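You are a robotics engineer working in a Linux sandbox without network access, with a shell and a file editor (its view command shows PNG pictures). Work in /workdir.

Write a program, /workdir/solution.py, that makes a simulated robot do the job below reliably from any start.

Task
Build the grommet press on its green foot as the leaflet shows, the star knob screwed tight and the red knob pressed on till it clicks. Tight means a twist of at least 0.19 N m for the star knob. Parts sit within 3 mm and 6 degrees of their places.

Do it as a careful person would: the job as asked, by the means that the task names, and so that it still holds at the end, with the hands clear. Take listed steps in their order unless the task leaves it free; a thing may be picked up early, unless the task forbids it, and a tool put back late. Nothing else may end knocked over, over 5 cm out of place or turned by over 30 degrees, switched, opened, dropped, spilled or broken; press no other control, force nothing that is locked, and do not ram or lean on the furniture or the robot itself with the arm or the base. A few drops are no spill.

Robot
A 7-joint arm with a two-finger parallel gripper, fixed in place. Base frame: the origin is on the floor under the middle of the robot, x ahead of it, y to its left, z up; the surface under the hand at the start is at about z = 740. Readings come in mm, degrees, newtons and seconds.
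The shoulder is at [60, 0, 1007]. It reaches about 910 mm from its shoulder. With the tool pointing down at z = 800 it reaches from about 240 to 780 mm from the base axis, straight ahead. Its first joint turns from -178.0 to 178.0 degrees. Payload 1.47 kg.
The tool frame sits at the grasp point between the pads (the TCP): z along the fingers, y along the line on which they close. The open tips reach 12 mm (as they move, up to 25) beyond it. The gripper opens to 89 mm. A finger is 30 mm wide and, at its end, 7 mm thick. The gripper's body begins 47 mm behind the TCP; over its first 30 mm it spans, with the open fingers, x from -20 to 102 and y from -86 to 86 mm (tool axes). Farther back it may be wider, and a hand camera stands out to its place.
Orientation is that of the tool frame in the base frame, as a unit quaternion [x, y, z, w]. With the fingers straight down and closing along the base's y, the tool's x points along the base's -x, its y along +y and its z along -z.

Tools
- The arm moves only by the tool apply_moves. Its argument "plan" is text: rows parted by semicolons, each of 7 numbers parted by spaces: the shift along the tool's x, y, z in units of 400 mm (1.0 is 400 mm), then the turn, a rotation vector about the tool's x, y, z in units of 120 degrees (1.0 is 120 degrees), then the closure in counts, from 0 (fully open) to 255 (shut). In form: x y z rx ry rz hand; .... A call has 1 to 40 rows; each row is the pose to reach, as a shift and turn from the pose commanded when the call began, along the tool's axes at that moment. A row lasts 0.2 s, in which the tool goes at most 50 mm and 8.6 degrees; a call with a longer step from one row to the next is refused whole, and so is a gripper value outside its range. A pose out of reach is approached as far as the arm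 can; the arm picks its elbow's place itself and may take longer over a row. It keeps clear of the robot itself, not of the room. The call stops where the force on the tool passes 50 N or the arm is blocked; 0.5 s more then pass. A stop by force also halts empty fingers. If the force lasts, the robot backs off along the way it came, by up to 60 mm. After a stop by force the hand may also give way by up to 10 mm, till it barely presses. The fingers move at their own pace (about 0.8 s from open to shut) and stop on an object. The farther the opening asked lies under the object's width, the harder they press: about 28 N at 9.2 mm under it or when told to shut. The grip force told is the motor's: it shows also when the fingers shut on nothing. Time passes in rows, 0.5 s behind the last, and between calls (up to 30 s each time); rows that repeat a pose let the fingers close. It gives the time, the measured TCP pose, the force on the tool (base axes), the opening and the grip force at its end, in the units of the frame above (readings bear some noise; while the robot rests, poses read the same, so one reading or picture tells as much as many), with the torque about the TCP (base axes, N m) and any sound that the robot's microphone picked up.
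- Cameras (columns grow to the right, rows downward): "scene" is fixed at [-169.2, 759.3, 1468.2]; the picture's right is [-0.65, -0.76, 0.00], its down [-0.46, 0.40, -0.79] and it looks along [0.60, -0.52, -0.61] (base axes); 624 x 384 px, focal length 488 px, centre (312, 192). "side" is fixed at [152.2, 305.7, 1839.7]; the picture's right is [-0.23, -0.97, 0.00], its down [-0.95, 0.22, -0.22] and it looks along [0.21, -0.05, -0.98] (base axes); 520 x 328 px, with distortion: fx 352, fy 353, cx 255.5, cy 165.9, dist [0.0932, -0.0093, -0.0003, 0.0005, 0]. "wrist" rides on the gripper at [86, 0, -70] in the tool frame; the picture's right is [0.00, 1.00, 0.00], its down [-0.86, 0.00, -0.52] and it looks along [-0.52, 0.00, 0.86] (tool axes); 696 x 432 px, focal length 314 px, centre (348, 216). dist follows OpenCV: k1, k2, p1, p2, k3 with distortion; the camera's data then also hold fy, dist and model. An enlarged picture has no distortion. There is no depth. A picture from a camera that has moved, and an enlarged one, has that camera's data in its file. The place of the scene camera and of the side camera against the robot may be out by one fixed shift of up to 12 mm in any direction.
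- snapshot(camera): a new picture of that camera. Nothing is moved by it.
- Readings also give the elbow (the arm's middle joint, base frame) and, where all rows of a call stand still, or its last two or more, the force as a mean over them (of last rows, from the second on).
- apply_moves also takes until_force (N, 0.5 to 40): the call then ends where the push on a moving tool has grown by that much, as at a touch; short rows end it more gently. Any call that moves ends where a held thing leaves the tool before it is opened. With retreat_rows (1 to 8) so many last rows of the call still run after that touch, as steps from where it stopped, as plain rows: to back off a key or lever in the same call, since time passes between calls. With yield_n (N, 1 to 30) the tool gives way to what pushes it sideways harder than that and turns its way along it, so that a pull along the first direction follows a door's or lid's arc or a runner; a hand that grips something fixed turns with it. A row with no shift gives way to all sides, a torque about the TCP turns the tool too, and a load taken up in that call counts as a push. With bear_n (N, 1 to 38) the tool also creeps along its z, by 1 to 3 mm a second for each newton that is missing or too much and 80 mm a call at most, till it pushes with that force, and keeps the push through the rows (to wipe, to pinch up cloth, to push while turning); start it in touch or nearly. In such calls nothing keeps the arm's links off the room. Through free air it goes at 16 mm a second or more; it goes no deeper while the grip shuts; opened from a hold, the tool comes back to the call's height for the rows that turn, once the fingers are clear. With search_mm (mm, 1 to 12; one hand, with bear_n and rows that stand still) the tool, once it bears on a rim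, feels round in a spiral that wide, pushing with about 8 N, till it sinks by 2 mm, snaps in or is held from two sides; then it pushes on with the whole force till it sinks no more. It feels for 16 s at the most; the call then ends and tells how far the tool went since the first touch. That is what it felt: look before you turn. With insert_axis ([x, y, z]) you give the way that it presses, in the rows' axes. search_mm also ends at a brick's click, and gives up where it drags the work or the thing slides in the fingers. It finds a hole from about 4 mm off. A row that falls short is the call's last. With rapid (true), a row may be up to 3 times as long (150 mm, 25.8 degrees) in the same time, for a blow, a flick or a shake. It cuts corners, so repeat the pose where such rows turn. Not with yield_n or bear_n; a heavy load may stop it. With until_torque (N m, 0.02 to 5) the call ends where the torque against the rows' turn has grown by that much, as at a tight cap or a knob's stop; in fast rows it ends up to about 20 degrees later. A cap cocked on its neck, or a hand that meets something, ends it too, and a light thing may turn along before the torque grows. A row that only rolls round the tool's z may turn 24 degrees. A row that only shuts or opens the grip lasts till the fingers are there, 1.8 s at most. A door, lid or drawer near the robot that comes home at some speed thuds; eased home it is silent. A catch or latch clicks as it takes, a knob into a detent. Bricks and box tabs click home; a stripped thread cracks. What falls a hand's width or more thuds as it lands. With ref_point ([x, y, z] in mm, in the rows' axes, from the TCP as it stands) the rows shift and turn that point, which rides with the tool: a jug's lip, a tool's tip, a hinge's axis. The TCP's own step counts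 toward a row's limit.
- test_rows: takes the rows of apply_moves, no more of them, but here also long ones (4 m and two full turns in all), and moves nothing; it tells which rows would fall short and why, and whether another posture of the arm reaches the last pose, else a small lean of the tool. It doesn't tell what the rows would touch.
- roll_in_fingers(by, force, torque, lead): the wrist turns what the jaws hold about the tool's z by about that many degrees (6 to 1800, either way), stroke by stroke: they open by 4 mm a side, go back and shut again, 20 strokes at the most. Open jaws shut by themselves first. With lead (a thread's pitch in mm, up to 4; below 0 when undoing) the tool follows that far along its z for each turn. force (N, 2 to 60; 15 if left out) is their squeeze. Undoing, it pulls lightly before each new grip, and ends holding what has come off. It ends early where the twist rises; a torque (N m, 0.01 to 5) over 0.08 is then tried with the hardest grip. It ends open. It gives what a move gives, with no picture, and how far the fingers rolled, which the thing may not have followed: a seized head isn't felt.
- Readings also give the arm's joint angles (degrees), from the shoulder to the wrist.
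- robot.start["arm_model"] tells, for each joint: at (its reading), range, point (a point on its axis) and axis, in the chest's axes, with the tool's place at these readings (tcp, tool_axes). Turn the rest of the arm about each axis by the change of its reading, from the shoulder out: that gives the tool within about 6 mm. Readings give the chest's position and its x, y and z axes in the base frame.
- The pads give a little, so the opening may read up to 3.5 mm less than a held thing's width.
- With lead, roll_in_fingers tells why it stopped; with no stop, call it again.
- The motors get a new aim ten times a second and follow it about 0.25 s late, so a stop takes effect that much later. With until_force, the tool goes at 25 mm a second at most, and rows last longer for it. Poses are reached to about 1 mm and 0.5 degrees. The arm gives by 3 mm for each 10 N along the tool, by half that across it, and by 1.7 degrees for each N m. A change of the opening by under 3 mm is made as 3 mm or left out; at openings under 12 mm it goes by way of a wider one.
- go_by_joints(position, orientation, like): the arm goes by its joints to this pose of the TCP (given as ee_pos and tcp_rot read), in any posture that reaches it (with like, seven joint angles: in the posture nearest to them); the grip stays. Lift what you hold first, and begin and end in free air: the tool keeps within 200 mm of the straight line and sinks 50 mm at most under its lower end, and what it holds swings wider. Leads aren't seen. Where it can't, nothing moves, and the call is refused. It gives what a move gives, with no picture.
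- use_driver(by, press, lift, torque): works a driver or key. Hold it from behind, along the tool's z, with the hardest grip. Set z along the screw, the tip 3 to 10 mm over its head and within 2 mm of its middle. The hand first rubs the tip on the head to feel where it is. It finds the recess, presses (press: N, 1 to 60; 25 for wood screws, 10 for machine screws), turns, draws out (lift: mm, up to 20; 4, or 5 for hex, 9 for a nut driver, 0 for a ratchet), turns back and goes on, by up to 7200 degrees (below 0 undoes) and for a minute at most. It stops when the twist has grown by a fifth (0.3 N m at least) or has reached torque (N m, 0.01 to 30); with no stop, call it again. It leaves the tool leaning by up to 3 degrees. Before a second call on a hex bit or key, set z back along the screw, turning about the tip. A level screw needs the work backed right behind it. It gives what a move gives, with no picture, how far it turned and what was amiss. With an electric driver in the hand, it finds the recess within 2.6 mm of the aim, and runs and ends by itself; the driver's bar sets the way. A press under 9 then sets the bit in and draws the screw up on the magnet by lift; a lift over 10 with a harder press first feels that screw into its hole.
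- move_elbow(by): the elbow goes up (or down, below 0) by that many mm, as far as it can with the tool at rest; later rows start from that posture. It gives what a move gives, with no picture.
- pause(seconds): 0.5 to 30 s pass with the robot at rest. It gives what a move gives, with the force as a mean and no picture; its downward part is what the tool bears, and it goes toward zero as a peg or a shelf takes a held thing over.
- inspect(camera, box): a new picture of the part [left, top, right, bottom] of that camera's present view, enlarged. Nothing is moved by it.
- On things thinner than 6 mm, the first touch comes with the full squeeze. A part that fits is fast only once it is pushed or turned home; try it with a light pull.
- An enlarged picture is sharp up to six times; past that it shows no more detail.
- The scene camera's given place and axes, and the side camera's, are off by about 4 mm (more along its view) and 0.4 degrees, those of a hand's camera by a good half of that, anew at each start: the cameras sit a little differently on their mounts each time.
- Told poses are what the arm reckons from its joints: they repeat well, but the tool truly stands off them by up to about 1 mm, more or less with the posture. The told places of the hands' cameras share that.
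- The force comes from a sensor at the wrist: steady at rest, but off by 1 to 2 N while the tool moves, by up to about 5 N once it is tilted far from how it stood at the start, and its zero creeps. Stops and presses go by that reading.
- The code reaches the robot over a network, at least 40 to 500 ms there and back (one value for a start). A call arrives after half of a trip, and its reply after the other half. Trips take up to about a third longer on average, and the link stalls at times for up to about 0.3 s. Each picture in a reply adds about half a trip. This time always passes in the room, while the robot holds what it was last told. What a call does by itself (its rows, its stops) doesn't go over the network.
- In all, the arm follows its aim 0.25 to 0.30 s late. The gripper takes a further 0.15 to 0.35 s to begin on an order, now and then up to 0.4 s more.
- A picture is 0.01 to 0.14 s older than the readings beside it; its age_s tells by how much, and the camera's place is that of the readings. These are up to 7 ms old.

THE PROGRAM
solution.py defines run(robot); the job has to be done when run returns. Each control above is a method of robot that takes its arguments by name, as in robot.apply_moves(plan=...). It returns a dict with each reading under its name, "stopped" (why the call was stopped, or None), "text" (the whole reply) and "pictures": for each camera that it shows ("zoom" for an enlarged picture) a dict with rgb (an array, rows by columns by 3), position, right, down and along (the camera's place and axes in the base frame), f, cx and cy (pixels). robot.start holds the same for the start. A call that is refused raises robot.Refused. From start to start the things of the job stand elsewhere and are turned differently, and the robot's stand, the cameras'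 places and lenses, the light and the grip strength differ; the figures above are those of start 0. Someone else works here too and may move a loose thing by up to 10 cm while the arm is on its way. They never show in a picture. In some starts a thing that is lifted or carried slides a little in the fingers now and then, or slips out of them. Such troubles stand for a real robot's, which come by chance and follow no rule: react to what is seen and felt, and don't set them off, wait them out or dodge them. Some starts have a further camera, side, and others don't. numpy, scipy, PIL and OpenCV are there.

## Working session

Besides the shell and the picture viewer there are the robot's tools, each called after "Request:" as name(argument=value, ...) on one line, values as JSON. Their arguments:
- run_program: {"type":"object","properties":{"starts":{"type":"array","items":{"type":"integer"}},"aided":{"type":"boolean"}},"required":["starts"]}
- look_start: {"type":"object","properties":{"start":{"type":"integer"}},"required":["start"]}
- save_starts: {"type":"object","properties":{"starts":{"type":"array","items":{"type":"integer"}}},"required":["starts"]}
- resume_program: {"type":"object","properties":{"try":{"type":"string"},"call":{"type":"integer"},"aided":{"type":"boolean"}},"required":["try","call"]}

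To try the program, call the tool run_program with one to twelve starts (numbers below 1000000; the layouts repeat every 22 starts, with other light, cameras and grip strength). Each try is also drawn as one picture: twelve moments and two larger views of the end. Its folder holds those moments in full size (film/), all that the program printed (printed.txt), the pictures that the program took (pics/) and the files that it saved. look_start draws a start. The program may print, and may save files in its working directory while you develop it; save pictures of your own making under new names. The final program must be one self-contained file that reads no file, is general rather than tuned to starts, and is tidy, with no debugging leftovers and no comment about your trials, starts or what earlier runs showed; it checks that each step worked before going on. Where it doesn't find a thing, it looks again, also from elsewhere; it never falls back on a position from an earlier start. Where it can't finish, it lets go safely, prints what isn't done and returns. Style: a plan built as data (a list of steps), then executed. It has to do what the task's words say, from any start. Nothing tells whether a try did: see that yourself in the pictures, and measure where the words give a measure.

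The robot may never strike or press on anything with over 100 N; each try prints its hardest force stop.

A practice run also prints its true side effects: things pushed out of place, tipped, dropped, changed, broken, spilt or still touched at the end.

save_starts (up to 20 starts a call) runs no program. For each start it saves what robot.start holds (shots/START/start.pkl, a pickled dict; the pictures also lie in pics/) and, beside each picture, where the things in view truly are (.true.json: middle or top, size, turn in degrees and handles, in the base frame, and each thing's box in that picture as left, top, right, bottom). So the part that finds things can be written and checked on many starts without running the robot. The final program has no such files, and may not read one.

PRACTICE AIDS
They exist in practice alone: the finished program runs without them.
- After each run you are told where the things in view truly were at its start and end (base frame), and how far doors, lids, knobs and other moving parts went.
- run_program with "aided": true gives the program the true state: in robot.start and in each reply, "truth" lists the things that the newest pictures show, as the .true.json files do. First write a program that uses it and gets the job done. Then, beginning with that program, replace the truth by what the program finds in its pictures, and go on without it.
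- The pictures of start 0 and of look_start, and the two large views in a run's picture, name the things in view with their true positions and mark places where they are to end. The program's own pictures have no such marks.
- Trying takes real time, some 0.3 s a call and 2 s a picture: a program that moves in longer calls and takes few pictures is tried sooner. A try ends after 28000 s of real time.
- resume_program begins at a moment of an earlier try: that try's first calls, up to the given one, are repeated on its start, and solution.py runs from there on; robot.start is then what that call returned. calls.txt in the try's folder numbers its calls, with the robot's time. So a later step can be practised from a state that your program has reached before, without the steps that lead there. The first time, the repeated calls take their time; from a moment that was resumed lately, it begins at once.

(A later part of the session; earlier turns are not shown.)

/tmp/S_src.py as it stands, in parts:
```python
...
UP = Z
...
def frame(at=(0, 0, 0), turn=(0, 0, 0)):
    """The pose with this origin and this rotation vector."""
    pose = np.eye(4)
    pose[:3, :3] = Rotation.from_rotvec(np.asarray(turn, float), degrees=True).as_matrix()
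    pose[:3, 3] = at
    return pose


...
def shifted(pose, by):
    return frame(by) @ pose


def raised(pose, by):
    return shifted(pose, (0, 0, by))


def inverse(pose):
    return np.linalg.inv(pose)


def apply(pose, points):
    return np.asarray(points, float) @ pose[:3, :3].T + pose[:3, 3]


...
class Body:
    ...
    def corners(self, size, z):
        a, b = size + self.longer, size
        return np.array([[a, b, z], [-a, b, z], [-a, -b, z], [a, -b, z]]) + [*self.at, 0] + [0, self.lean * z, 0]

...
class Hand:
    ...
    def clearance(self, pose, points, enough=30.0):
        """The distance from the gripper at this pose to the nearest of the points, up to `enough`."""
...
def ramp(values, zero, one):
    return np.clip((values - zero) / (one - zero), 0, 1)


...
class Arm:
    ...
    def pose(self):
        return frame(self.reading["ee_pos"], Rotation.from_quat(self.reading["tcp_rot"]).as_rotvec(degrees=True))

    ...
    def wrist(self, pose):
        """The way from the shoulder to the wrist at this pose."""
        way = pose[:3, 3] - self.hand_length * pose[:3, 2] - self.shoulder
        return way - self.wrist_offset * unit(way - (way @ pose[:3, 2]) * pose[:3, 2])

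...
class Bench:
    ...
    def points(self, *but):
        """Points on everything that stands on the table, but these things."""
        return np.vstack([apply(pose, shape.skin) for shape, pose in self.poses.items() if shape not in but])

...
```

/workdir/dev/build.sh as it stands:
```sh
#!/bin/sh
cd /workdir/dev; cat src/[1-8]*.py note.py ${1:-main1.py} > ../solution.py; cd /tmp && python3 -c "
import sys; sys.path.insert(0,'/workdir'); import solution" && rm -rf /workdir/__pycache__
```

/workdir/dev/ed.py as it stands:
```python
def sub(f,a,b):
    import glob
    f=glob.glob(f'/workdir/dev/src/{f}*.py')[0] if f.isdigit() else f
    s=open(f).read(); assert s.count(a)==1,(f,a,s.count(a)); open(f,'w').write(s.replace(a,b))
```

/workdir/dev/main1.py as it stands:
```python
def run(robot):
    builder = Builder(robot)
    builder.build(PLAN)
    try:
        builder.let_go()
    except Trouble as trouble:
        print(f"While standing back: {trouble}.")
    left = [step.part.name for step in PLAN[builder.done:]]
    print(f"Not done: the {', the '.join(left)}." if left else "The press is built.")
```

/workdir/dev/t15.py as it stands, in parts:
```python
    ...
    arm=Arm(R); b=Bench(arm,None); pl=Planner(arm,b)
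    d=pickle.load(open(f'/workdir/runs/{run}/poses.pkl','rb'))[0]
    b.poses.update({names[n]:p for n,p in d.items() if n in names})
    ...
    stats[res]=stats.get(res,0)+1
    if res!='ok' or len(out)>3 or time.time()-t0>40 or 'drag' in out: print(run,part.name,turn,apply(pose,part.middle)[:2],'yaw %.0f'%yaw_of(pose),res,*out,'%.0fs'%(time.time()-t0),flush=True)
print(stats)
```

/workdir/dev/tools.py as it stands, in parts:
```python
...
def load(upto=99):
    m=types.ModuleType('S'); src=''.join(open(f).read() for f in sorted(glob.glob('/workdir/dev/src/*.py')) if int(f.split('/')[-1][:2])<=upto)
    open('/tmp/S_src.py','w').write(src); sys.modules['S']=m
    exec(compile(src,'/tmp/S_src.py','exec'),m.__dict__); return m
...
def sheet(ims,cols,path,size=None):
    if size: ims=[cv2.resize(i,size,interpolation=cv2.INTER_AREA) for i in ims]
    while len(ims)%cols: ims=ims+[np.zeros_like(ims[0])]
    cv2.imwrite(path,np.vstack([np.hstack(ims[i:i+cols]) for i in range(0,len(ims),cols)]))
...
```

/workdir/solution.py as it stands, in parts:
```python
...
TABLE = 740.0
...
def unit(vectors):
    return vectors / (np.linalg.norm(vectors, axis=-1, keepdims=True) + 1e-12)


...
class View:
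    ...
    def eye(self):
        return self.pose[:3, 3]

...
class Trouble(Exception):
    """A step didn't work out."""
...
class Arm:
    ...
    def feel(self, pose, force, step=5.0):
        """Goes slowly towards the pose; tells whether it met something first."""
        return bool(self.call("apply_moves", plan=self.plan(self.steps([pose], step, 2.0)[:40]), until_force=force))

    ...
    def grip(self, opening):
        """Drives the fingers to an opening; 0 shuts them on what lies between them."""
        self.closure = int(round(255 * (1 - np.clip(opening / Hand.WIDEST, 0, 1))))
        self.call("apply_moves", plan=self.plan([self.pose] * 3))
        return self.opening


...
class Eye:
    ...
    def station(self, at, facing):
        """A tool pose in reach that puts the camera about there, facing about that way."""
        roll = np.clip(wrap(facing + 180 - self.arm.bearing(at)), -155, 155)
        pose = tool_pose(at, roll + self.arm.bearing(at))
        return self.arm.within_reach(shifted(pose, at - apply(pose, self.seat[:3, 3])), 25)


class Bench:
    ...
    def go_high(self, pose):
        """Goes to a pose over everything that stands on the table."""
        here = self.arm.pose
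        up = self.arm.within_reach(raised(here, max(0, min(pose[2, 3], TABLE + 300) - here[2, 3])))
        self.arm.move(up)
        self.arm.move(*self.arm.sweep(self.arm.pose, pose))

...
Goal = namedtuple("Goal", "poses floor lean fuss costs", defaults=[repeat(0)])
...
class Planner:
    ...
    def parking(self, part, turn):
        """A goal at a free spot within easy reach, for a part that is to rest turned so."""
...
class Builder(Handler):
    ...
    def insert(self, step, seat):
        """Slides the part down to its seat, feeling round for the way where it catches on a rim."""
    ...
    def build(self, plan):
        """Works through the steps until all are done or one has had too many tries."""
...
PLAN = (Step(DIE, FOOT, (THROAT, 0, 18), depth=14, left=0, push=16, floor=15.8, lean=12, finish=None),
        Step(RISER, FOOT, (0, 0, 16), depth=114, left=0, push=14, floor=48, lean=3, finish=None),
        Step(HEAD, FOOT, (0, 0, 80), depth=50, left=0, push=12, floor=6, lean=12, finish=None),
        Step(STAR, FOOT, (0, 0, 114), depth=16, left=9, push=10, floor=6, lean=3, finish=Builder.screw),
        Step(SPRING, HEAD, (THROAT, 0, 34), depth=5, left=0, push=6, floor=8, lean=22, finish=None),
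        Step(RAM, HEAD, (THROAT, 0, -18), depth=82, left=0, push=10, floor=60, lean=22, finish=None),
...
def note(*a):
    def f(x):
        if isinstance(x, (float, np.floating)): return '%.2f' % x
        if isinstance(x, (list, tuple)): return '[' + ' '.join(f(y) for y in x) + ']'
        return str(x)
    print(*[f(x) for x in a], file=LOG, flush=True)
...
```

```bash
cd /workdir/dev; python3 - <<'E'
from ed import sub
sub('20','''        self.centres, self.halves = boxes.mean(2), np.ptp(boxes, axis=2) / 2
''','''        self.centres, self.halves = (part.T[..., None].astype(np.float32) for part in (boxes.mean(2), np.ptp(boxes, axis=2) / 2))
        self.bounds = boxes.min((0, 2))[:, None], boxes.max((0, 2))[:, None]
''')
sub('20','''        local = apply(inverse(pose), points).astype(np.float32)
        local = local[((local > self.corners.min(0) - enough) & (local < self.corners.max(0) + enough)).all(1)]
        if not len(local):
            return enough
        gaps = np.maximum(np.abs(local[:, None] - self.centres.astype(np.float32)) - self.halves.astype(np.float32), 0)
        return min(enough, float(np.sqrt((gaps * gaps).sum(2).min())))
''','''        local = pose[:3, :3].T @ points.T - (pose[:3, 3] @ pose[:3, :3])[:, None]
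        near = ((local > self.bounds[0] - enough) & (local < self.bounds[1] + enough)).all(0)
        local = np.ascontiguousarray(local[:, near], np.float32)
        gaps = np.maximum(np.abs(local[:, None] - self.centres) - self.halves, 0)
        return float(np.sqrt((gaps * gaps).sum(0).min(initial=enough ** 2)))
''')
sub('55','''        points = points[points[:, 2] > corners[:, 2].min() - 0.5]
        gap = min(hand.clearance(raised(pose, by), points, self.ROOMY) for by in np.linspace(0, rise, int(rise / 25) + 2))
''','''        points, gap = points[points[:, 2] > corners[:, 2].min() - 0.5], self.ROOMY
        for by in np.linspace(0, rise, int(rise / 25) + 2):
            gap = hand.clearance(raised(pose, by), points, gap)
            if gap < 1.4:
                return -99.0
''')
sub('55','''        strain = 4 * ramp(slack, 15, 4) + 5 * ramp(bend, 18, 9) + 6 * ramp(roll, 140, 172) + roll / 200
        return gap - strain - 60 * (gap < 1.4)
''','''        return gap - 4 * ramp(slack, 15, 4) - 5 * ramp(bend, 18, 9) - 6 * ramp(roll, 140, 172) - roll / 200
''')
sub('10','''def raised(pose, by):
    return shifted(pose, (0, 0, by))
''','''def raised(pose, by):
    return shifted(pose, by * UP)
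''')
sub('10','''    return frame(by) @ pose
''','''    pose = pose.copy()
    pose[:3, 3] += by
    return pose
''')
E
./build.sh exp4.py; timeout 400 python3 -m cProfile -s tottime t15.py 2 40 2>&1 | head -22 | cut -c1-150
```

```text
020_start10 riser (0, 90, 0) [804.1 -56.9] yaw 39 STUCK 2s
{'ok': 5, 'STUCK': 1}
         21385146 function calls (21368107 primitive calls) in 42.650 seconds

   Ordered by: internal time

   ncalls  tottime  percall  cumtime  percall filename:lineno(function)
    35469    7.257    0.000    8.284    0.000 S_src.py:348(clearance)
   459345    5.321    0.000    5.321    0.000 {method 'reduce' of 'numpy.ufunc' objects}
    31136    4.184    0.000   23.089    0.001 S_src.py:1194(room)
      132    3.667    0.028   11.517    0.087 S_src.py:1259(holds)
   308234    1.504    0.000    6.171    0.000 _linalg.py:2623(norm)
    68246    1.103    0.000    3.591    0.000 numeric.py:1556(cross)
    98096    1.050    0.000    1.429    0.000 S_src.py:22(frame)
       37    0.996    0.027    3.105    0.084 S_src.py:1212(parking)
   153858    0.980    0.000    1.066    0.000 S_src.py:49(apply)
   410083    0.891    0.000    1.380    0.000 numeric.py:1420(normalize_axis_tuple)
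   319852    0.891    0.000    2.523    0.000 S_src.py:61(tilt_of)
   333300    0.766    0.000    0.766    0.000 _methods.py:98(_clip)
    93408    0.706    0.000    1.619    0.000 S_src.py:781(wrist)
    31136    0.638    0.000    3.114    0.000 S_src.py:791(bend)
   204738    0.611    0.000    2.256    0.000 numeric.py:1482(moveaxis)
```

```bash
cd /workdir/dev; sed -i "s/time.time()-t0>40 or 'drag' in out/time.time()-t0>60/" t15.py; (timeout 570 python3 t15.py 1 440 > ../tmp/o1.txt 2>&1 &); timeout 570 python3 t15.py 3 480 > ../tmp/o2.txt 2>&1; cut -c1-150 ../tmp/o1.txt ../tmp/o2.txt
```

```text
019_start2 red knob (0, 0, 0) [ 548.2 -290.2] yaw 111 LOOP drag drag drag drag drag drag drag 339s
020_start8 head (-90, 0, 0) [733.7 -82.3] yaw 130 STUCK 2s
{'ok': 28, 'LOOP': 1, 'STUCK': 1}
019_start2 red knob (0, 180, 0) [ 546.7 -303.4] yaw 96 LOOP drag drag drag drag drag drag drag 210s
020_start10 die (0, 180, 0) [690.  194.6] yaw -93 LOOP drag drag drag drag drag 159(-3) 90(13) 79s
{'ok': 84, 'LOOP': 2}
```

```bash
cd /workdir/dev; python3 - <<'E'
from ed import sub
sub('55','''        for heading, ahead in product(range(0, 360, 15), (0, 3, 6, 9)):
''','''        outward = unit((self.parking(part, (0, 0, 0)).poses[0][:3, 3] - crown) * (X + Y))
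        for heading, ahead in product(range(0, 360, 15), (0, 3, 6, 9)):
''')
sub('55','gain[-1] - gain[0] + room / 8','gain[-1] - gain[0] + far * way @ outward / 12 + room / 8')
E
cat > resume.py <<'E'
# usage: resume.py RUN p [main]  -> builds solution.py that goes on from dump p of that run; prints the call to resume at
import sys,pickle,subprocess,numpy as np
run,p=sys.argv[1],int(sys.argv[2]); d=pickle.load(open(f'/workdir/runs/{run}/poses.pkl','rb'))[p]
src=open(sys.argv[3] if len(sys.argv)>3 else 'main1.py').read()
lit=repr({k:(v.tolist() if isinstance(v,np.ndarray) else v) for k,v in d.items()})
src=src.replace("    builder.build(PLAN)\n",f"""    d = {lit}
    names = {{s.name: s for s in globals().values() if isinstance(s, Shape)}}
    builder.poses.update({{names[n]: np.array(p) for n, p in d.items() if n in names}})
    builder.bench.eye.mount, builder.done = np.array(d['mount']), d['done']
    builder.arm.grip(88)
    builder.build(PLAN)
""")
open('exp5.py','w').write(src); subprocess.run(['./build.sh','exp5.py'])
calls=[l.split() for l in open(f'/workdir/runs/{run}/calls.txt') if l.split() and l.split()[0].isdigit()]
print('call',[c[0] for c in calls if float(c[1])<=d['clock']+0.06][-1],'done',d['done'])
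E
python3 resume.py 020_start5 4
```

```text
call 145 done 2
```

Request:
resume_program(try="020_start5", call=145, aided=true)

```text
start 5: the program ran to its end; ended at 1549 s after 387 calls; force stops 0; side effects: none; picture: runs/021_start5/film.png
truly, at the start (base frame, mm): brass die middle [354.0, 250.0, 776.0], turned -125.0 degrees; square riser middle [292.0, -164.0, 772.0], turned -31.0 degrees; press head middle [382.0, -36.0, 759.0], turned 139.0 degrees; return spring middle [288.0, 54.0, 755.0], turned -122.0 degrees; steel ram middle [389.0, 300.0, 796.0], turned -125.0 degrees; star knob middle [482.0, -244.0, 752.0], turned -112.0 degrees; palm knob middle [319.0, 421.0, 756.0], turned -81.0 degrees; leaflet middle [639.0, 92.0, 873.0], turned -83.0 degrees; light switch rocker middle [785.0, 150.0, 1193.0], turned to 7.0 degrees (shut -7.0, open 7.0)
truly, at the end (base frame, mm): brass die middle [470.0, 120.0, 772.0], turned -105.0 degrees; square riser middle [470.0, 40.0, 788.0], turned 0.0 degrees; press head middle [470.0, 80.0, 839.0], turned -90.0 degrees; steel ram middle [389.0, 300.0, 796.0], turned -125.0 degrees; star knob middle [470.0, 40.0, 866.0], turned -29.0 degrees; palm knob middle [319.0, 421.0, 756.0], turned -81.0 degrees; leaflet middle [639.0, 92.0, 873.0], turned -83.0 degrees; die holder middle [371.0, 275.0, 758.0], turned -125.0 degrees; light switch rocker middle [785.0, 150.0, 1193.0], turned to 7.0 degrees (shut -7.0, open 7.0)
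truly, parts that move: light switch rocker turns from -7 (shut) to 7 (open) degrees: 7 at the start, 7 to 7 on the way, 7 at the end
The head is fitted.
The star knob is fitted.
Trouble: the spring wasn't found.
Trouble: the spring wasn't found.
Trouble: the spring wasn't found.
Trouble: the spring wasn't found.
Trouble: the spring wasn't found.
Trouble: the spring wasn't found.
Trouble: the spring wasn't found.
Trouble: the spring wasn't found.
Not done: the spring, the ram, the red knob.
```

```bash
cd /workdir/dev; cat > lg.sh <<'E'
#!/bin/sh
# lg.sh RUN pattern lines width
awk -v p="${2:-.}" '$0~p{f=1} f' /workdir/runs/$1/log.txt | grep -v "^measure\|^finds\|^target\|^width\|^==" | sed 's/ F \[[^]]*\] T \[[^]]*\]//; s/(the readings are.*measured one//; s/  */ /g' | cut -c1-${4:-190} | head -${3:-30}
E
chmod +x lg.sh; ./lg.sh 021_start5 . 24; python3 resume.py 020_start8 12
```

```text
onward [4.39 4.39 4.41 25.00 25.00 25.00 4.80 4.40 4.39 4.39 4.39 4.39]
grasp head 21.22 roll 155.37 -7.64 lean 0.16 0.72 bend 22.50 30.91 tilt 90.16 90.00 hold [40.84 12.75 17. ] width 34 52 slack 73.24
in hand head [[0.3 0.5 0. 0.03] [0.3 0.5 0. 0.03] [ 0.26 0.44 -0.01 0.09] [ 0.76 0.72 0.05 -1.31]] [0.76 0.76 0.75 0.78] k2
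put down head True [0.53 0.07 0.21] [ 342.88 -371.1 758. ] t=414 at [ 346.4 -370.4 770.6] op 34.0 gf 28 j [-21 22 -30 129 20 33 -6]
onward [1.87 1.86 2.26 2.26 2.26 1.86 1.86 1.86 1.89 2.65 25.00 25.00]
grasp head 18.85 roll -5.74 79.61 lean 35.00 55.00 bend 85.11 18.33 tilt 90.00 90.00 hold [50.08 12.96 17. ] width 34 52 slack 93.40
in hand head [[-0.04 0.21 0.58 -0.1 ] [-0.05 0.31 0.51 -0.12] [-0.03 0.2 0.59 -0.09] [-5.18 0.2 1.22 7.22]] [0.89 0.90 0.90 0.87] k5
put down head True [ 0.01 -1.17 0.46] [ 342.88 -371.1 797.92] t=460 at [ 330. -369.5 808.3] op 34.0 gf 27 j [ -83 15 11 139 87 48 -147]
grasp head 20.48 roll -28.45 85.51 lean 35.00 55.00 bend 80.56 20.71 tilt 90.00 0.00 hold [91.39 0. 28.64] width 36 54 slack 114.53
in hand head [[-0.29 0.12 0.68 -0.18] [-0.29 0.12 0.68 -0.18] [-0.15 0.1 1.2 -0.51] [-0.21 0.1 0.97 -0.38]] [0.77 0.77 0.77 0.77] k8
put down head True [ 0.37 -0.91 0.4 ] [ 342.88 -371.1 759.5 ] t=504 at [ 291.2 -372.1 768.4] op 34.0 gf 28 j [-108 24 30 139 80 43 -153]
grasp head 25.88 roll 52.81 -100.76 lean 0.00 0.00 bend 31.91 42.23 tilt 0.00 0.00 hold [41. 0. 31.35] width 22 40 slack 258.61
in hand head [[-0.56 0.13 0.18 -0.08] [-0.56 0.13 0.18 -0.08] [-0.66 0.12 0.27 -0.02] [-0.65 0.12 0.26 -0.02]] [0.69 0.69 0.69 0.69] k11
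inserted [ 0.09 -0.39 0.06] [ 0.01 0.43 -0.11] t=558 at [470.6 81.7 850.9] op 22.0 gf 28 j [-20 1 32 137 -2 42 103] None
seated head [ 0.66 -0.1 -1.18] [ 0.03 0.25 -0.07] 0.63 k13
grasp star knob 26.46 roll -19.92 24.85 lean 0.00 0.00 bend 33.68 47.96 tilt 0.00 0.00 hold [ 0. -0. 30.54] width 37.50 55.50 slack 236.44
in hand star knob [[0.04 0.11 0.29 0.07] [0.04 0.11 0.29 0.07] [-0.6 0.08 0.84 0.2 ] [-1.53 0.05 1.48 2.14]] [0.75 0.75 0.73 0.71] k16
inserted [0.28 0.07 9.66] [ 0.07 -0.27 -0.1 ] t=597 at [470.5 40.2 893.8] op 35.9 gf 29 j [-20 -6 25 136 3 50 -27] stopped in row 4: the force on the tool None
screw t=665 at [470.7 40.3 890.2] op 54.3 gf 0 j [ -9 -5 15 136 2 48 154] {'stopped': None, 'fingers rolled': 1080.0, 'strokes': 7}
screw t=729 at [470.3 40. 887.5] op 54.3 gf 0 j [ -5 -5 10 137 2 48 154] {'stopped': None, 'fingers rolled': 900.0, 'strokes': 6}
screw t=755 at [470. 40.5 886.7] op 54.3 gf 0 j [ -2 -5 8 137 0 48 94] {'stopped': 'the twist at the wrist rose to the torque asked for', 'fingers rolled': 132.0, 'strokes': 3}
seated star knob [0.01 0.19 0.37] [-0.04 -0. 1.04] 0.67 k18
TROUBLE the spring wasn't found t=764 at [470.1 40.3 970.2] op 54.3 gf 0 j [ -2 -11 7 128 2 63 93]
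sighting spring [469.83 120.4 867.35] tilt 0.00 score 0.26 [k19 k20]
call 321 done 6
```

```bash
cd /workdir/dev; ls ../runs/021_start5/pics | grep wrist | grep png | tail -12 | tr '\n' ' '; ls ../runs/021_start5/film; grep "finds spring\|sighting spring" ../runs/021_start5/log.txt | head -12 | cut -c1-170; python3 - <<'E'
from tools import *
fs=sorted(glob.glob('/workdir/runs/021_start5/pics/*wrist.png'))[-4:]
sheet([cv2.imread(f) for f in fs],2,'/workdir/tmp/a.png')
E
```

```text
468_wrist.png 471_wrist.png 474_wrist.png 477_wrist.png 507_wrist.png 510_wrist.png 515_wrist.png 518_wrist.png 551_wrist.png 554_wrist.png 558_wrist.png 561_wrist.png 00_0s.png
01_37s.png
02_85s.png
03_129s.png
04_196s.png
05_321s.png
06_498s.png
07_770s.png
08_1013s.png
09_1193s.png
10_1396s.png
11_1549s.png
sighting spring [469.83 120.4  867.35] tilt 0.00 score 0.26 [k19 k20]
finds spring [0.52 0.46 0.40 0.30] [[ 706.97 -445.31  750.21] [ 736.91 -442.3   750.21] [ 444.49 -451.21  750.21]]
sighting spring [ 692.26 -469.67  750.2 ] tilt 89.91 score 0.09 [k21 k22]
sighting spring [ 771.57 -424.58  762.54] tilt 59.81 score 0.08 [k23 k24]
finds spring [0.69 0.57 0.52 0.46] [[524.14 135.05 750.21] [ 706.97 -445.31  750.21] [ 736.91 -442.3   750.21]]
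sighting spring [543.17 152.03 750.2 ] tilt 90.07 score 0.20 [k25 k26]
sighting spring [469.83 120.41 867.35] tilt 0.01 score 0.25 [k27 k28]
finds spring [0.66 0.62 0.56 0.46] [[544.86 289.71 750.21] [551.01 -52.25 750.21] [635.07 298.31 755.  ]]
sighting spring [537.23 280.54 750.28] tilt 90.00 score 0.11 [k29 k30]
sighting spring [567.84 -52.19 755.  ] tilt 0.00 score 0.11 [k31 k32]
finds spring [0.70 0.62 0.61 0.59] [[431.15 162.38 750.21] [551.01 -52.25 750.21] [520.9  144.31 750.21]]
sighting spring [438.09 159.88 750.27] tilt 90.07 score 0.30 [k33 k34]
```

View /workdir/tmp/a.png

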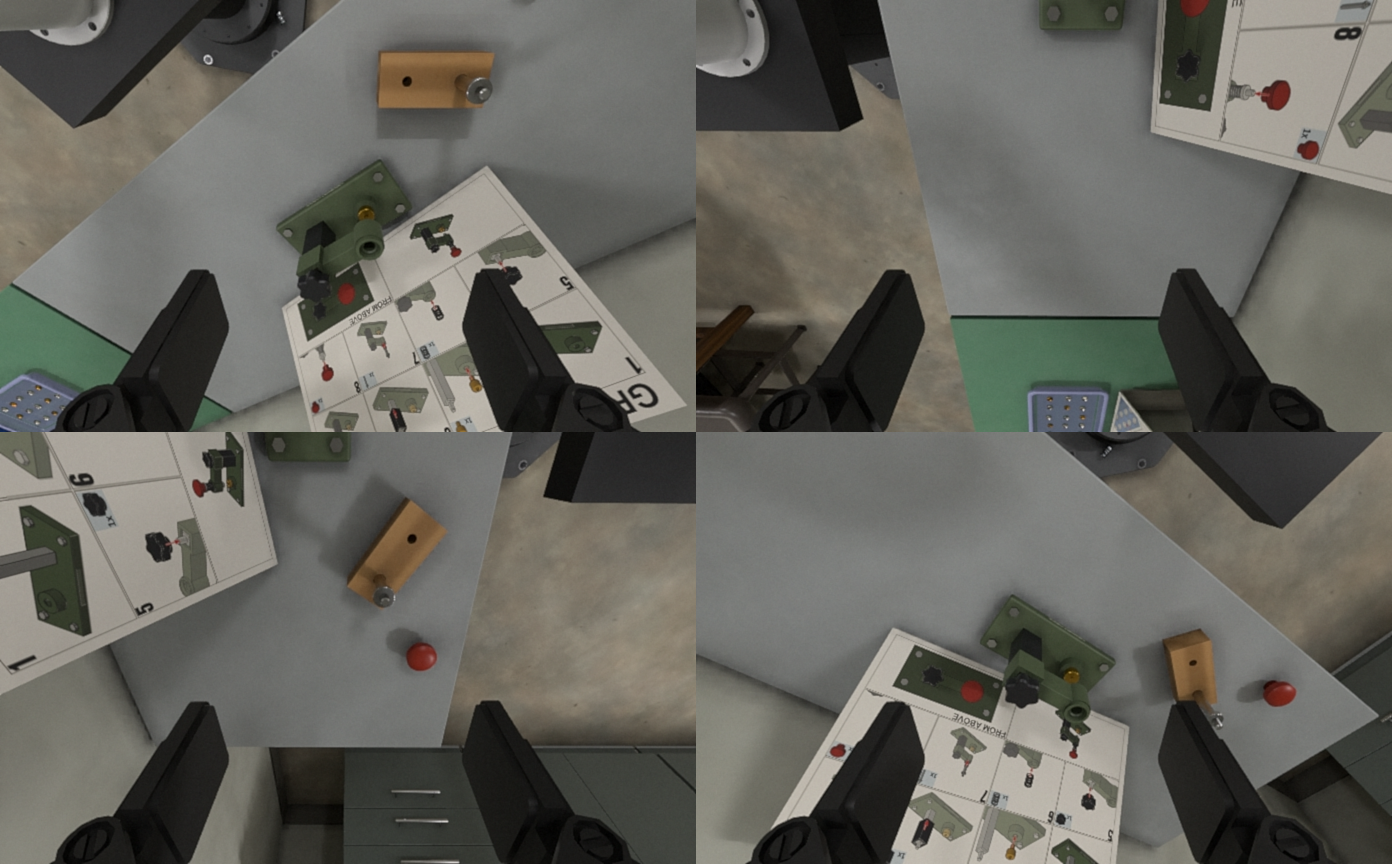

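Request:
resume_program(try="020_start8", call=321, aided=true)

```text
start 8: the program ran to its end; ended at 1070 s after 69 calls; force stops 0; side effects: gp head was dropped, not set down; gp ram was dropped, not set down; gp riser was dropped, not set down; picture: runs/022_start8/film.png
truly, at the start (base frame, mm): brass die middle [549.0, 282.0, 776.0], turned -113.0 degrees; square riser middle [516.0, -284.0, 772.0], turned 18.0 degrees; press head middle [518.0, -100.0, 759.0], turned -1.0 degrees; return spring middle [461.0, 206.0, 755.0], turned -161.0 degrees; steel ram middle [572.0, 338.0, 796.0], turned -113.0 degrees; star knob middle [462.0, -198.0, 752.0], turned -27.0 degrees; palm knob middle [389.0, 173.0, 756.0], turned -28.0 degrees; die holder middle [561.0, 310.0, 758.0], turned -113.0 degrees
truly, at the end (base frame, mm): brass die middle [520.0, 120.0, 772.0], turned -90.0 degrees; square riser middle [520.0, 40.0, 788.0], turned 90.0 degrees; press head middle [521.0, 80.0, 839.0], turned -91.0 degrees; return spring middle [521.0, 121.0, 868.0], turned 111.0 degrees; steel ram middle [521.0, 120.0, 852.0], turned -67.0 degrees; star knob middle [520.0, 40.0, 866.0], turned 31.0 degrees; palm knob middle [521.0, 121.0, 906.0], turned 90.0 degrees; leaflet middle [729.0, 130.0, 873.0], turned -89.0 degrees; light switch rocker middle [835.0, 150.0, 1193.0], turned to 7.0 degrees (shut -7.0, open 7.0); die holder middle [561.0, 310.0, 758.0], turned -113.0 degrees
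truly, parts that move: light switch rocker turns from -7 (shut) to 7 (open) degrees: 7 at the start, 7 to 7 on the way, 7 at the end
The red knob is fitted.
The press is built.
```

```bash
cd /workdir/dev; ./lg.sh 022_start8 . 24; for r in 020_start8 020_start10 020_start7; do echo $r; grep "DROP\|^grasp [a-z ]* [0-9-]\|TROUBLE\|put down\|stroke" ../runs/$r/log.txt | sed 's/ F \[.*//; s/ hold.*//; s/  */ /g; s/ t=.*//' | awk '/DROP red/{exit} {print}' | cut -c1-100 | tr '\n' '|' | sed 's/grasp //g; s/put down/pd/g; s/TROUBLE let fall|//g; s/ roll [-0-9.]*//g; s/ lean 0.00 0.00 to tilt 0.00//g'; echo; done
```

```text
onward [1.95 1.95 1.95 1.96 6.00 2.73 8.56 1.95 1.95 1.95 1.95 1.95]
grasp red knob 18.70 roll -52.70 110.90 lean 35.00 54.97 bend 51.68 49.04 tilt 179.97 90.00 hold [-7.63 0. 2.89] width 44 62 slack 209.58
in hand red knob [[-0.07 -0.51 1.28 0.07] [-0.1 -0.48 0.79 0.05] [-0.64 -0.22 -0.46 -0.14] [-0.57 -0.64 -0.31 -0.14]] [0.57 0.51 0.51 0.53] k2
put down red knob True [-0.09 -0.58 4.07] [ 458.09 -170.11 761.81] t=959 at [ 451.5 -183. 769.4] op 44.0 gf 28 j [ -40 30 -8 123 61 70 -154]
grasp red knob 21.23 roll 62.61 82.84 lean 40.00 50.00 bend 53.64 18.56 tilt 90.00 0.00 hold [-11.8 0. 28.9] width 44 62 slack 236.39
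in hand red knob [[-0.05 -0.19 0.47 -0.01] [-0.05 -0.19 0.47 -0.01] [ 0.73 -0.15 1.79 -7.47] [-1.33 -0.17 2.65 17.14]] [0.87 0.87 0.88 0.88] k5
put down red knob True [-0.11 -0.58 1.35] [ 458.1 -195.11 756.5 ] t=999 at [ 447.7 -201.6 769.4] op 42.4 gf 28 j [ -66 20 22 140 82 41 -150]
grasp red knob 26.57 roll -3.86 0.41 lean 0.00 0.02 bend 30.37 55.84 tilt 0.00 0.02 hold [-0. -0. 32.69] width 44 62 slack 252.35
in hand red knob [[ 0.01 -0.37 0.26 -0.04] [ 0.01 -0.37 0.26 -0.04] [-0. -0.23 0.29 -0.03] [ 8.46 -0.03 -7.32 -31.18]] [0.67 0.67 0.65 0.43] k8
inserted [-0.33 0.33 13.32] [ 0.07 0.17 -0.06] t=1039 at [519.6 120.8 933.8] op 42.4 gf 28 j [-46 6 63 119 -6 58 4] stopped in row 3: the force on the tool None
inserted [ 0.56 -1.07 3.22] [ 0.07 0.17 -0.19] t=1040 at [520.5 119.4 923.7] op 42.4 gf 28 j [-46 8 62 120 -8 57 6] stopped in row 4: the force on the tool None
click 28 [3.41 1.16 1.16] t=1058 at [522.3 121.8 946.8] op 0.0 gf 22 j [-45 5 61 118 -5 60 4] snap stopped in row 22: the force on the tool
seated red knob [ 0.72 -0.08 0.37] [ 0.01 0.03 -0. ] 0.55 k10
020_start8
die 25.16|riser 13.81|DROP riser 6 6 [ 0. 0. 154.]|head 25.89|DROP head 6 26 [-110.51 -35.29 153.83]|head 25.88|star knob 26.47|DROP star knob 3 30 [-205.6 50.41 22.02]|star knob 26.47|screw|screw|screw|spring 26.19|DROP spring 6 7 [ 80. 0.13 143. ]|ram 20.60|DROP ram 6 6 [ 80. 0.13 168. ]|red knob 26.58 lean 0.00 0.02 to tilt 0.02|
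020_start10
die 25.09|riser 13.79|DROP riser 6 20 [ 64.12 93.02 154. ]|riser 26.29 lean 0.10 0.11 to tilt 90.00|pd riser True [ 0.09 -0.03 0.56] [ 534.59 -194.33 756. ]|riser 20.26 lean 35.00 55.00 to tilt 0.00|pd riser True [-0.27 -0.04 0.47] [ 557.59 -194.36 772. ]|riser 13.79|head 20.72|DROP head 3 22 [-120.13 -10.64 81.32]|head 22.01|star knob 26.49|DROP star knob 6 19 [-85.1 105.97 132. ]|star knob 26.49|screw|screw|screw|spring 20.49|DROP spring 6 15 [ 70.14 -42.87 143. ]|spring 6.52|TROUBLE the fingers met something beside the spring|spring 3.08 lean 15.00 15.00 to tilt 0.00|ram 21.04|DROP ram 7 23 [217.94 36.91 58.03]|ram 4.94 lean 14.97 0.45 to tilt 86.50|pd ram True [ 1.26 -0.77 -1.27] [ 557.67 -144.36 750.04]|ram 17.85 lean 30.00 56.50 to tilt 0.00|pd ram True [ 0.5 0.2 -0.45] [ 557.67 -144.36 791. ]|ram 20.97|red knob 24.61|
020_start7
die 25.16|riser 13.81|DROP riser 6 8 [-11.58 -2.28 154. ]|head 25.89|DROP head 5 29 [-88.93 93.17 34.12]|head 25.89|star knob 26.46|DROP star knob 8 24 [-114.5 39.68 44.02]|star knob 16.20 lean 60.00 30.29 to tilt 90.00|pd star knob True [ 0.81 -0.2 -0.35] [ 481.5 -170.23 759.06]|star knob 19.69 lean 60.00 30.00 to tilt 0.00|pd star knob True [0.65 0.57 0.13] [ 481.5 -170.23 752. ]|star knob 26.46|screw|screw|screw|spring 26.49|DROP spring 1 17 [189.25 -60.44 30.59]|spring 25.62 lean 5.00 5.00 to tilt 90.00|pd spring True [-0.3 -0.68 0.84] [ 527.53 -145.3 750.21]|spring 16.81 lean 60.00 30.00 to tilt 0.00|pd spring True [ 0.01 -0.25 -0.62] [ 527.53 -145.3 755. ]|spring 26.59|ram 21.07|DROP ram 5 18 [203.75 18.38 80. ]|ram -1.30 lean 30.00 56.84 to tilt 0.00|pd ram True [ 0.45 0.72 -0.1 ] [ 527.46 -195.3 791. ]|ram 20.76|red knob 26.59|
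```

```bash
cd /workdir/dev; python3 - <<'E'
from ed import sub
sub('55','return Goal(poses, TABLE + 1.8, self.STEEPEST, 0.05)','return Goal(poses, TABLE + 2.8, self.STEEPEST, 0.05)')
sub('50','''        return np.vstack([apply(pose, shape.skin) for shape, pose in self.poses.items() if shape not in but])
''','''        skins = [apply(pose, shape.skin) for shape, pose in self.poses.items() if shape not in but]
        return np.vstack(skins or [np.zeros((0, 3))])
''')
sub('50','''        options.sort(key=lambda option: -option[0])
''','''        if not options:
            raise Trouble("there's no room to look closely")
        options.sort(key=lambda option: -option[0])
''')
sub('50','''        raise Trouble("the foot wasn't found")
''','''        self.surveys += 1
        bearing = (0, 40, -40, 75, -75)[self.surveys % 5]
        self.go_high(self.eye.station(apply(frame(turn=(0, 0, bearing)), (330, 0, self.OVERHEAD)), bearing))
        raise Trouble("the foot wasn't found")
''')
sub('60','''        touched = self.arm.feel(raised(place @ self.hold, -5), 4, step=2.0)
        note("put down", self.part.name, touched, (self''','''        self.arm.feel(raised(place @ self.hold, -5), 4, step=2.0)
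        note("put down", self.part.name, (self''')
E
cat > final.sh <<'E'
#!/bin/sh
cd /workdir/dev; cat src/[1-8]*.py main1.py | grep -v '^ *note(' | python3 -c "
import sys; s=sys.stdin.read().replace('\ndef run(robot)','\n\n\ndef run(robot)').rstrip()+'\n'
import re; print(re.sub(r'\n{4,}','\n\n\n',s),end='')" > ../solution.py; cd /tmp && python3 -c "
import sys; sys.path.insert(0,'/workdir'); import solution" && rm -rf /workdir/__pycache__
E
chmod +x final.sh; ./final.sh; wc ../solution.py; awk 'length>125' ../solution.py | wc -l; python3 -m pyflakes ../solution.py; ./build.sh main1.py
```

```text
 1698 10650 87565 ../solution.py
7
python3.13: No module named pyflakes
```

Request:
run_program(starts=[23,26,27,29,30,32,47,50])

```text
start 23: the program ran to its end; ended at 554 s after 206 calls; force stops 0; side effects: none; picture: runs/023_start23/film.png
truly, at the start (base frame, mm): brass die middle [492.0, 333.0, 776.0], turned -112.0 degrees; square riser middle [552.0, -25.0, 772.0], turned 172.0 degrees; press head middle [657.0, 33.0, 759.0], turned 6.0 degrees; return spring middle [669.0, 294.0, 755.0], turned 41.0 degrees; steel ram middle [515.0, 388.0, 796.0], turned -112.0 degrees; star knob middle [781.0, 19.0, 752.0], turned -105.0 degrees; palm knob middle [578.0, 555.0, 756.0], turned 17.0 degrees; die holder middle [503.0, 361.0, 758.0], turned -112.0 degrees
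truly, at the end (base frame, mm): brass die middle [620.0, 220.0, 772.0], turned -91.0 degrees; square riser middle [620.0, 140.0, 788.0], turned 179.0 degrees; press head middle [621.0, 180.0, 839.0], turned -91.0 degrees; return spring middle [622.0, 220.0, 868.0], turned -4.0 degrees; steel ram middle [621.0, 220.0, 852.0], turned -121.0 degrees; star knob middle [620.0, 140.0, 866.0], turned 32.0 degrees; palm knob middle [621.0, 221.0, 906.0], turned -11.0 degrees; leaflet middle [832.0, 290.0, 873.0], turned -90.0 degrees; die holder middle [503.0, 360.0, 758.0], turned -113.0 degrees
The die is fitted.
The riser is fitted.
The head is fitted.
The star knob is fitted.
The spring is fitted.
The ram is fitted.
The red knob is fitted.
The press is built.

start 26: the program ran to its end; ended at 656 s after 264 calls; force stops 0; side effects: none; picture: runs/023_start26/film.png
truly, at the start (base frame, mm): brass die middle [554.0, 379.0, 776.0], turned -103.0 degrees; square riser middle [556.0, 294.0, 772.0], turned 155.0 degrees; press head middle [502.0, 36.0, 759.0], turned 82.0 degrees; return spring middle [661.0, -8.0, 755.0], turned 97.0 degrees; steel ram middle [567.0, 438.0, 796.0], turned -103.0 degrees; star knob middle [499.0, 229.0, 752.0], turned 50.0 degrees; palm knob middle [459.0, 447.0, 756.0], turned 94.0 degrees; die holder middle [561.0, 408.0, 758.0], turned -103.0 degrees
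truly, at the end (base frame, mm): brass die middle [620.0, 220.0, 772.0], turned -91.0 degrees; square riser middle [620.0, 140.0, 788.0], turned 90.0 degrees; press head middle [620.0, 180.0, 839.0], turned -91.0 degrees; return spring middle [622.0, 220.0, 868.0], turned -103.0 degrees; steel ram middle [621.0, 221.0, 852.0], turned -136.0 degrees; star knob middle [620.0, 140.0, 866.0], turned 32.0 degrees; palm knob middle [621.0, 221.0, 906.0], turned 60.0 degrees; leaflet middle [821.0, 217.0, 873.0], turned -96.0 degrees; die holder middle [561.0, 408.0, 758.0], turned -103.0 degrees; light switch rocker middle [934.0, 250.0, 1193.0], turned to 7.0 degrees (shut -7.0, open 7.0)
truly, parts that move: light switch rocker turns from -7 (shut) to 7 (open) degrees: 7 at the start, 7 to 7 on the way, 7 at the end
The die is fitted.
The riser is fitted.
The head is fitted.
The star knob is fitted.
Trouble: the part slipped out of the fingers.
The spring is fitted.
The ram is fitted.
The red knob is fitted.
The press is built.

start 27: the program ran to its end; ended at 575 s after 212 calls; force stops 0; side effects: none; picture: runs/023_start27/film.png
truly, at the start (base frame, mm): brass die middle [354.0, 251.0, 776.0], turned -125.0 degrees; square riser middle [292.0, -164.0, 772.0], turned -31.0 degrees; press head middle [382.0, -36.0, 759.0], turned 139.0 degrees; return spring middle [288.0, 54.0, 755.0], turned -122.0 degrees; steel ram middle [389.0, 300.0, 796.0], turned -125.0 degrees; star knob middle [482.0, -244.0, 752.0], turned -112.0 degrees; palm knob middle [319.0, 421.0, 756.0], turned -81.0 degrees; die holder middle [371.0, 275.0, 758.0], turned -125.0 degrees; leaflet middle [639.0, 92.0, 873.0], turned -83.0 degrees
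truly, at the end (base frame, mm): brass die middle [470.0, 120.0, 772.0], turned -90.0 degrees; square riser middle [470.0, 40.0, 788.0], turned 0.0 degrees; press head middle [471.0, 80.0, 839.0], turned -91.0 degrees; return spring middle [471.0, 121.0, 868.0], turned -123.0 degrees; steel ram middle [471.0, 120.0, 852.0], turned -150.0 degrees; star knob middle [470.0, 40.0, 866.0], turned -27.0 degrees; palm knob middle [471.0, 121.0, 906.0], turned -125.0 degrees; leaflet middle [639.0, 92.0, 873.0], turned -83.0 degrees; die holder middle [371.0, 275.0, 758.0], turned -125.0 degrees; light switch rocker middle [784.0, 150.0, 1193.0], turned to 7.0 degrees (shut -7.0, open 7.0)
truly, parts that move: light switch rocker turns from -7 (shut) to 7 (open) degrees: 7 at the start, 7 to 7 on the way, 7 at the end
The die is fitted.
The riser is fitted.
Trouble: the head isn't where it was seen.
The head is fitted.
The star knob is fitted.
The spring is fitted.
The ram is fitted.
The red knob is fitted.
The press is built.

start 29: the program ran to its end; ended at 520 s after 183 calls; force stops 0; side effects: none; picture: runs/023_start29/film.png
truly, at the start (base frame, mm): brass die middle [470.0, 235.0, 776.0], turned -114.0 degrees; square riser middle [543.0, -76.0, 772.0], turned 29.0 degrees; press head middle [369.0, -54.0, 759.0], turned -9.0 degrees; return spring middle [580.0, 229.0, 755.0], turned 66.0 degrees; steel ram middle [494.0, 290.0, 796.0], turned -114.0 degrees; star knob middle [460.0, -131.0, 752.0], turned 63.0 degrees; palm knob middle [387.0, 170.0, 756.0], turned -174.0 degrees; leaflet middle [744.0, 130.0, 873.0], turned -90.0 degrees
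truly, at the end (base frame, mm): brass die middle [520.0, 120.0, 772.0], turned -91.0 degrees; square riser middle [520.0, 40.0, 788.0], turned -1.0 degrees; press head middle [521.0, 80.0, 839.0], turned -91.0 degrees; return spring middle [521.0, 121.0, 868.0], turned 35.0 degrees; steel ram middle [521.0, 120.0, 852.0], turned -136.0 degrees; star knob middle [520.0, 40.0, 866.0], turned 91.0 degrees; palm knob middle [521.0, 121.0, 906.0], turned 175.0 degrees; die holder middle [483.0, 262.0, 758.0], turned -113.0 degrees; leaflet middle [744.0, 130.0, 873.0], turned -90.0 degrees; light switch rocker middle [834.0, 150.0, 1193.0], turned to 7.0 degrees (shut -7.0, open 7.0)
truly, parts that move: light switch rocker turns from -7 (shut) to 7 (open) degrees: 7 at the start, 7 to 7 on the way, 7 at the end
The die is fitted.
The riser is fitted.
The head is fitted.
The star knob is fitted.
The spring is fitted.
The ram is fitted.
The red knob is fitted.
The press is built.

start 30: the program ran to its end; ended at 549 s after 215 calls; force stops 0; side effects: none; picture: runs/023_start30/film.png
truly, at the start (base frame, mm): brass die middle [549.0, 282.0, 776.0], turned -113.0 degrees; square riser middle [516.0, -284.0, 772.0], turned 18.0 degrees; press head middle [518.0, -100.0, 759.0], turned -1.0 degrees; return spring middle [461.0, 206.0, 755.0], turned -161.0 degrees; steel ram middle [572.0, 338.0, 796.0], turned -113.0 degrees; star knob middle [462.0, -197.0, 752.0], turned -27.0 degrees; palm knob middle [389.0, 173.0, 756.0], turned -28.0 degrees; die holder middle [561.0, 310.0, 758.0], turned -113.0 degrees; leaflet middle [729.0, 130.0, 873.0], turned -89.0 degrees
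truly, at the end (base frame, mm): brass die middle [520.0, 120.0, 772.0], turned -90.0 degrees; square riser middle [520.0, 40.0, 788.0], turned 90.0 degrees; press head middle [521.0, 80.0, 839.0], turned -90.0 degrees; return spring middle [522.0, 121.0, 868.0], turned 123.0 degrees; steel ram middle [521.0, 121.0, 852.0], turned -135.0 degrees; star knob middle [520.0, 40.0, 866.0], turned 31.0 degrees; palm knob middle [521.0, 121.0, 906.0], turned -43.0 degrees; leaflet middle [729.0, 130.0, 873.0], turned -89.0 degrees; die holder middle [560.0, 310.0, 758.0], turned -113.0 degrees
The die is fitted.
The riser is fitted.
The head is fitted.
Trouble: the star knob isn't where it was seen.
The star knob is fitted.
The spring is fitted.
The ram is fitted.
The red knob is fitted.
The press is built.

start 32: the program ran to its end; ended at 626 s after 217 calls; force stops 0; side effects: none; picture: runs/023_start32/film.png
truly, at the start (base frame, mm): brass die middle [596.0, 317.0, 776.0], turned -62.0 degrees; square riser middle [526.0, 154.0, 772.0], turned 1.0 degrees; press head middle [665.0, -10.0, 759.0], turned -150.0 degrees; return spring middle [709.0, 149.0, 755.0], turned -35.0 degrees; steel ram middle [568.0, 370.0, 796.0], turned -62.0 degrees; star knob middle [478.0, -23.0, 752.0], turned -7.0 degrees; palm knob middle [710.0, 222.0, 756.0], turned 1.0 degrees; die holder middle [582.0, 344.0, 758.0], turned -62.0 degrees
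truly, at the end (base frame, mm): brass die middle [620.0, 170.0, 772.0], turned -90.0 degrees; square riser middle [620.0, 90.0, 788.0], turned 0.0 degrees; press head middle [621.0, 130.0, 839.0], turned -91.0 degrees; return spring middle [621.0, 170.0, 868.0], turned -155.0 degrees; steel ram middle [621.0, 171.0, 852.0], turned -91.0 degrees; star knob middle [620.0, 90.0, 866.0], turned 30.0 degrees; palm knob middle [621.0, 171.0, 906.0], turned -150.0 degrees; leaflet middle [844.0, 180.0, 873.0], turned -90.0 degrees; die holder middle [582.0, 344.0, 758.0], turned -62.0 degrees; light switch rocker middle [934.0, 200.0, 1193.0], turned to 7.0 degrees (shut -7.0, open 7.0)
truly, parts that move: light switch rocker turns from -7 (shut) to 7 (open) degrees: 7 at the start, 7 to 7 on the way, 7 at the end
The die is fitted.
The riser is fitted.
Trouble: the head isn't where it was seen.
The head is fitted.
The star knob is fitted.
The spring is fitted.
The ram is fitted.
The red knob is fitted.
The press is built.

start 47: the program ran to its end; ended at 587 s after 214 calls; force stops 0; side effects: none; picture: runs/023_start47/film.png
truly, at the start (base frame, mm): brass die middle [499.0, 252.0, 776.0], turned -126.0 degrees; square riser middle [457.0, -201.0, 772.0], turned -94.0 degrees; press head middle [540.0, -118.0, 759.0], turned -96.0 degrees; return spring middle [603.0, 195.0, 755.0], turned 18.0 degrees; steel ram middle [534.0, 301.0, 796.0], turned -126.0 degrees; star knob middle [618.0, -151.0, 752.0], turned -2.0 degrees; palm knob middle [452.0, 440.0, 756.0], turned 71.0 degrees; die holder middle [517.0, 277.0, 758.0], turned -126.0 degrees; leaflet middle [744.0, 130.0, 873.0], turned -90.0 degrees; light switch rocker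 middle [835.0, 150.0, 1193.0], turned to 7.0 degrees (shut -7.0, open 7.0)
truly, at the end (base frame, mm): brass die middle [520.0, 120.0, 772.0], turned -90.0 degrees; square riser middle [520.0, 40.0, 788.0], turned -90.0 degrees; press head middle [521.0, 80.0, 839.0], turned -91.0 degrees; return spring middle [522.0, 121.0, 868.0], turned -98.0 degrees; steel ram middle [521.0, 120.0, 852.0], turned -151.0 degrees; star knob middle [520.0, 40.0, 866.0], turned 32.0 degrees; palm knob middle [521.0, 121.0, 906.0], turned 41.0 degrees; leaflet middle [745.0, 130.0, 873.0], turned -90.0 degrees; die holder middle [516.0, 277.0, 758.0], turned -126.0 degrees; light switch rocker middle [835.0, 150.0, 1193.0], turned to 7.0 degrees (shut -7.0, open 7.0)
truly, parts that move: light switch rocker turns from -7 (shut) to 7 (open) degrees: 7 at the start, 7 to 7 on the way, 7 at the end
The die is fitted.
The riser is fitted.
The head is fitted.
The star knob is fitted.
Trouble: the spring isn't where it was seen.
The spring is fitted.
The ram is fitted.
The red knob is fitted.
The press is built.

start 50: the program ran to its end; ended at 515 s after 186 calls; force stops 0; side effects: none; picture: runs/023_start50/film.png
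truly, at the start (base frame, mm): brass die middle [458.0, 414.0, 776.0], turned -77.0 degrees; square riser middle [588.0, 257.0, 772.0], turned 98.0 degrees; press head middle [673.0, -67.0, 759.0], turned -156.0 degrees; return spring middle [500.0, 571.0, 755.0], turned 32.0 degrees; steel ram middle [445.0, 473.0, 796.0], turned -77.0 degrees; star knob middle [544.0, 55.0, 752.0], turned 64.0 degrees; palm knob middle [343.0, 437.0, 756.0], turned -149.0 degrees; die holder middle [452.0, 443.0, 758.0], turned -77.0 degrees
truly, at the end (base frame, mm): brass die middle [520.0, 271.0, 772.0], turned -61.0 degrees; square riser middle [520.0, 190.0, 788.0], turned -1.0 degrees; press head middle [521.0, 230.0, 839.0], turned -91.0 degrees; return spring middle [522.0, 271.0, 868.0], turned 16.0 degrees; steel ram middle [521.0, 271.0, 852.0], turned -105.0 degrees; star knob middle [520.0, 190.0, 866.0], turned 92.0 degrees; palm knob middle [521.0, 271.0, 906.0], turned -178.0 degrees; leaflet middle [744.0, 280.0, 873.0], turned -90.0 degrees; die holder middle [452.0, 443.0, 758.0], turned -77.0 degrees; light switch rocker middle [834.0, 300.0, 1193.0], turned to 7.0 degrees (shut -7.0, open 7.0)
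truly, parts that move: light switch rocker turns from -7 (shut) to 7 (open) degrees: 7 at the start, 7 to 7 on the way, 7 at the end
The die is fitted.
The riser is fitted.
The head is fitted.
The star knob is fitted.
The spring is fitted.
The ram is fitted.
The red knob is fitted.
The press is built.
```

```bash
cd /workdir/dev; for k in 27 30 32 47 26; do echo "-- $k"; grep -B2 -A6 TROUBLE ../runs/023_start$k/log.txt | grep "measure\|sighting\|TROUBLE\|gone" | sed 's/ F \[.*//; s/  */ /g' | cut -c1-130; done; ls ../runs/023_start26 | grep -v kept; ls ../runs/023_start26/pics | tail -3; grep -h "inserted\|groped\|click\|seated" ../runs/023_start*/log.txt | awk '{print $1}' | sort | uniq -c; grep -h seated ../runs/023_start*/log.txt | awk '{print $2, $(NF-1)}' | sort -k1,1 -k2,2n | awk '!s[$1]++'; grep -h "^measure" ../runs/023_start*/log.txt | awk '{print $2, $(NF-1)}' | sort -k1,1 -k2,2n | awk 's[$1]++<3' | tr '\n' ' '
```

```text
-- 27
measure head [362.22 0.26 740. ] -48.39 moved [10.66 9.99 -0. ] score 0.04 k10
TROUBLE the head isn't where it was seen t=134 at [381.6 -36.8 826.4]
sighting head [470.68 80.37 837.89] tilt 0.09 score 0.14 [k11 k12]
sighting head [ 342.45 -113.84 759.13] tilt 0.00 score 0.79 [k13 k14]
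measure head [313.83 -85.78 739.71] -44.17 moved [0. 0.23 0.08] score 0.79 k15
-- 30
measure star knob [ 463.82 -192.21 740.03] 20.85 moved [1.3 6.27 0.03] score 0.14 k15
TROUBLE the star knob isn't where it was seen t=182 at [ 463.9 -197.8 809.8]
sighting star knob [519.72 40.46 864.88] tilt 0.02 score 0.14 [k16 k17]
sighting star knob [ 367.29 -171.6 751.79] tilt 0.00 score 0.73 [k18 k19]
measure star knob [ 367.06 -172.13 739.85] 31.43 moved [-0.24 -0.53 0.07] score 0.72 k20
-- 32
measure head [625.18 -37.49 740. ] 37.00 moved [-4.15 -8.64 0. ] score 0.12 k10
TROUBLE the head isn't where it was seen t=158 at [665.1 -8.6 825.3]
sighting head [619.83 130.04 837.03] tilt 0.01 score 0.15 [k11 k12]
sighting head [632.98 -60.36 759.39] tilt 0.00 score 0.74 [k13 k14]
measure head [598.37 -80.83 739.92] 30.46 moved [-0.19 -0.22 0.04] score 0.73 k15
-- 47
measure spring [593.54 192.71 740. ] 37.22 moved [-9.1 -2.31 -0. ] score 0.09 k20
TROUBLE the spring isn't where it was seen t=382 at [601.4 195.2 816.6]
sighting spring [519.28 118.89 866.5 ] tilt 0.00 score 0.21 [k21 k22]
sighting spring [623.08 105.65 755.03] tilt 0.00 score 0.56 [k23 k24]
measure spring [624.05 105.57 740. ] -144.07 moved [ 0.98 -0.08 -0.03] score 0.54 k25
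-- 26
measure spring [660.78 -8.34 739.86] 24.04 moved [ 0.08 0.01 -0.07] score 0.65 k21
TROUBLE the part slipped out of the fingers t=398 at [654.8 25.3 877.2]
sighting spring [618.47 220.88 867.07] tilt 0.01 score 0.24 [k22 k23]
sighting spring [569.37 -3.16 750.2 ] tilt 90.05 score 0.60 [k24 k25]
calls.txt
film
film.png
log.txt
pics
poses.pkl
printed.txt
solution.py
288_zoom.png
303_zoom.json
303_zoom.png
     11 click
      1 groped
     59 inserted
     56 seated
die 0.79
head 0.51
ram 0.56
red 0.57
riser 0.74
spring 0.68
star 0.56
die 0.66 die 0.66 die 0.69 head 0.04 head 0.12 head 0.63 ram 0.65 ram 0.66 ram 0.67 red 0.65 red 0.69 red 0.74 riser 0.77 riser 0.78 riser 0.79 spring 0.09 spring 0.49 spring 0.50 star 0.14 star 0.65 star 0.66 
```

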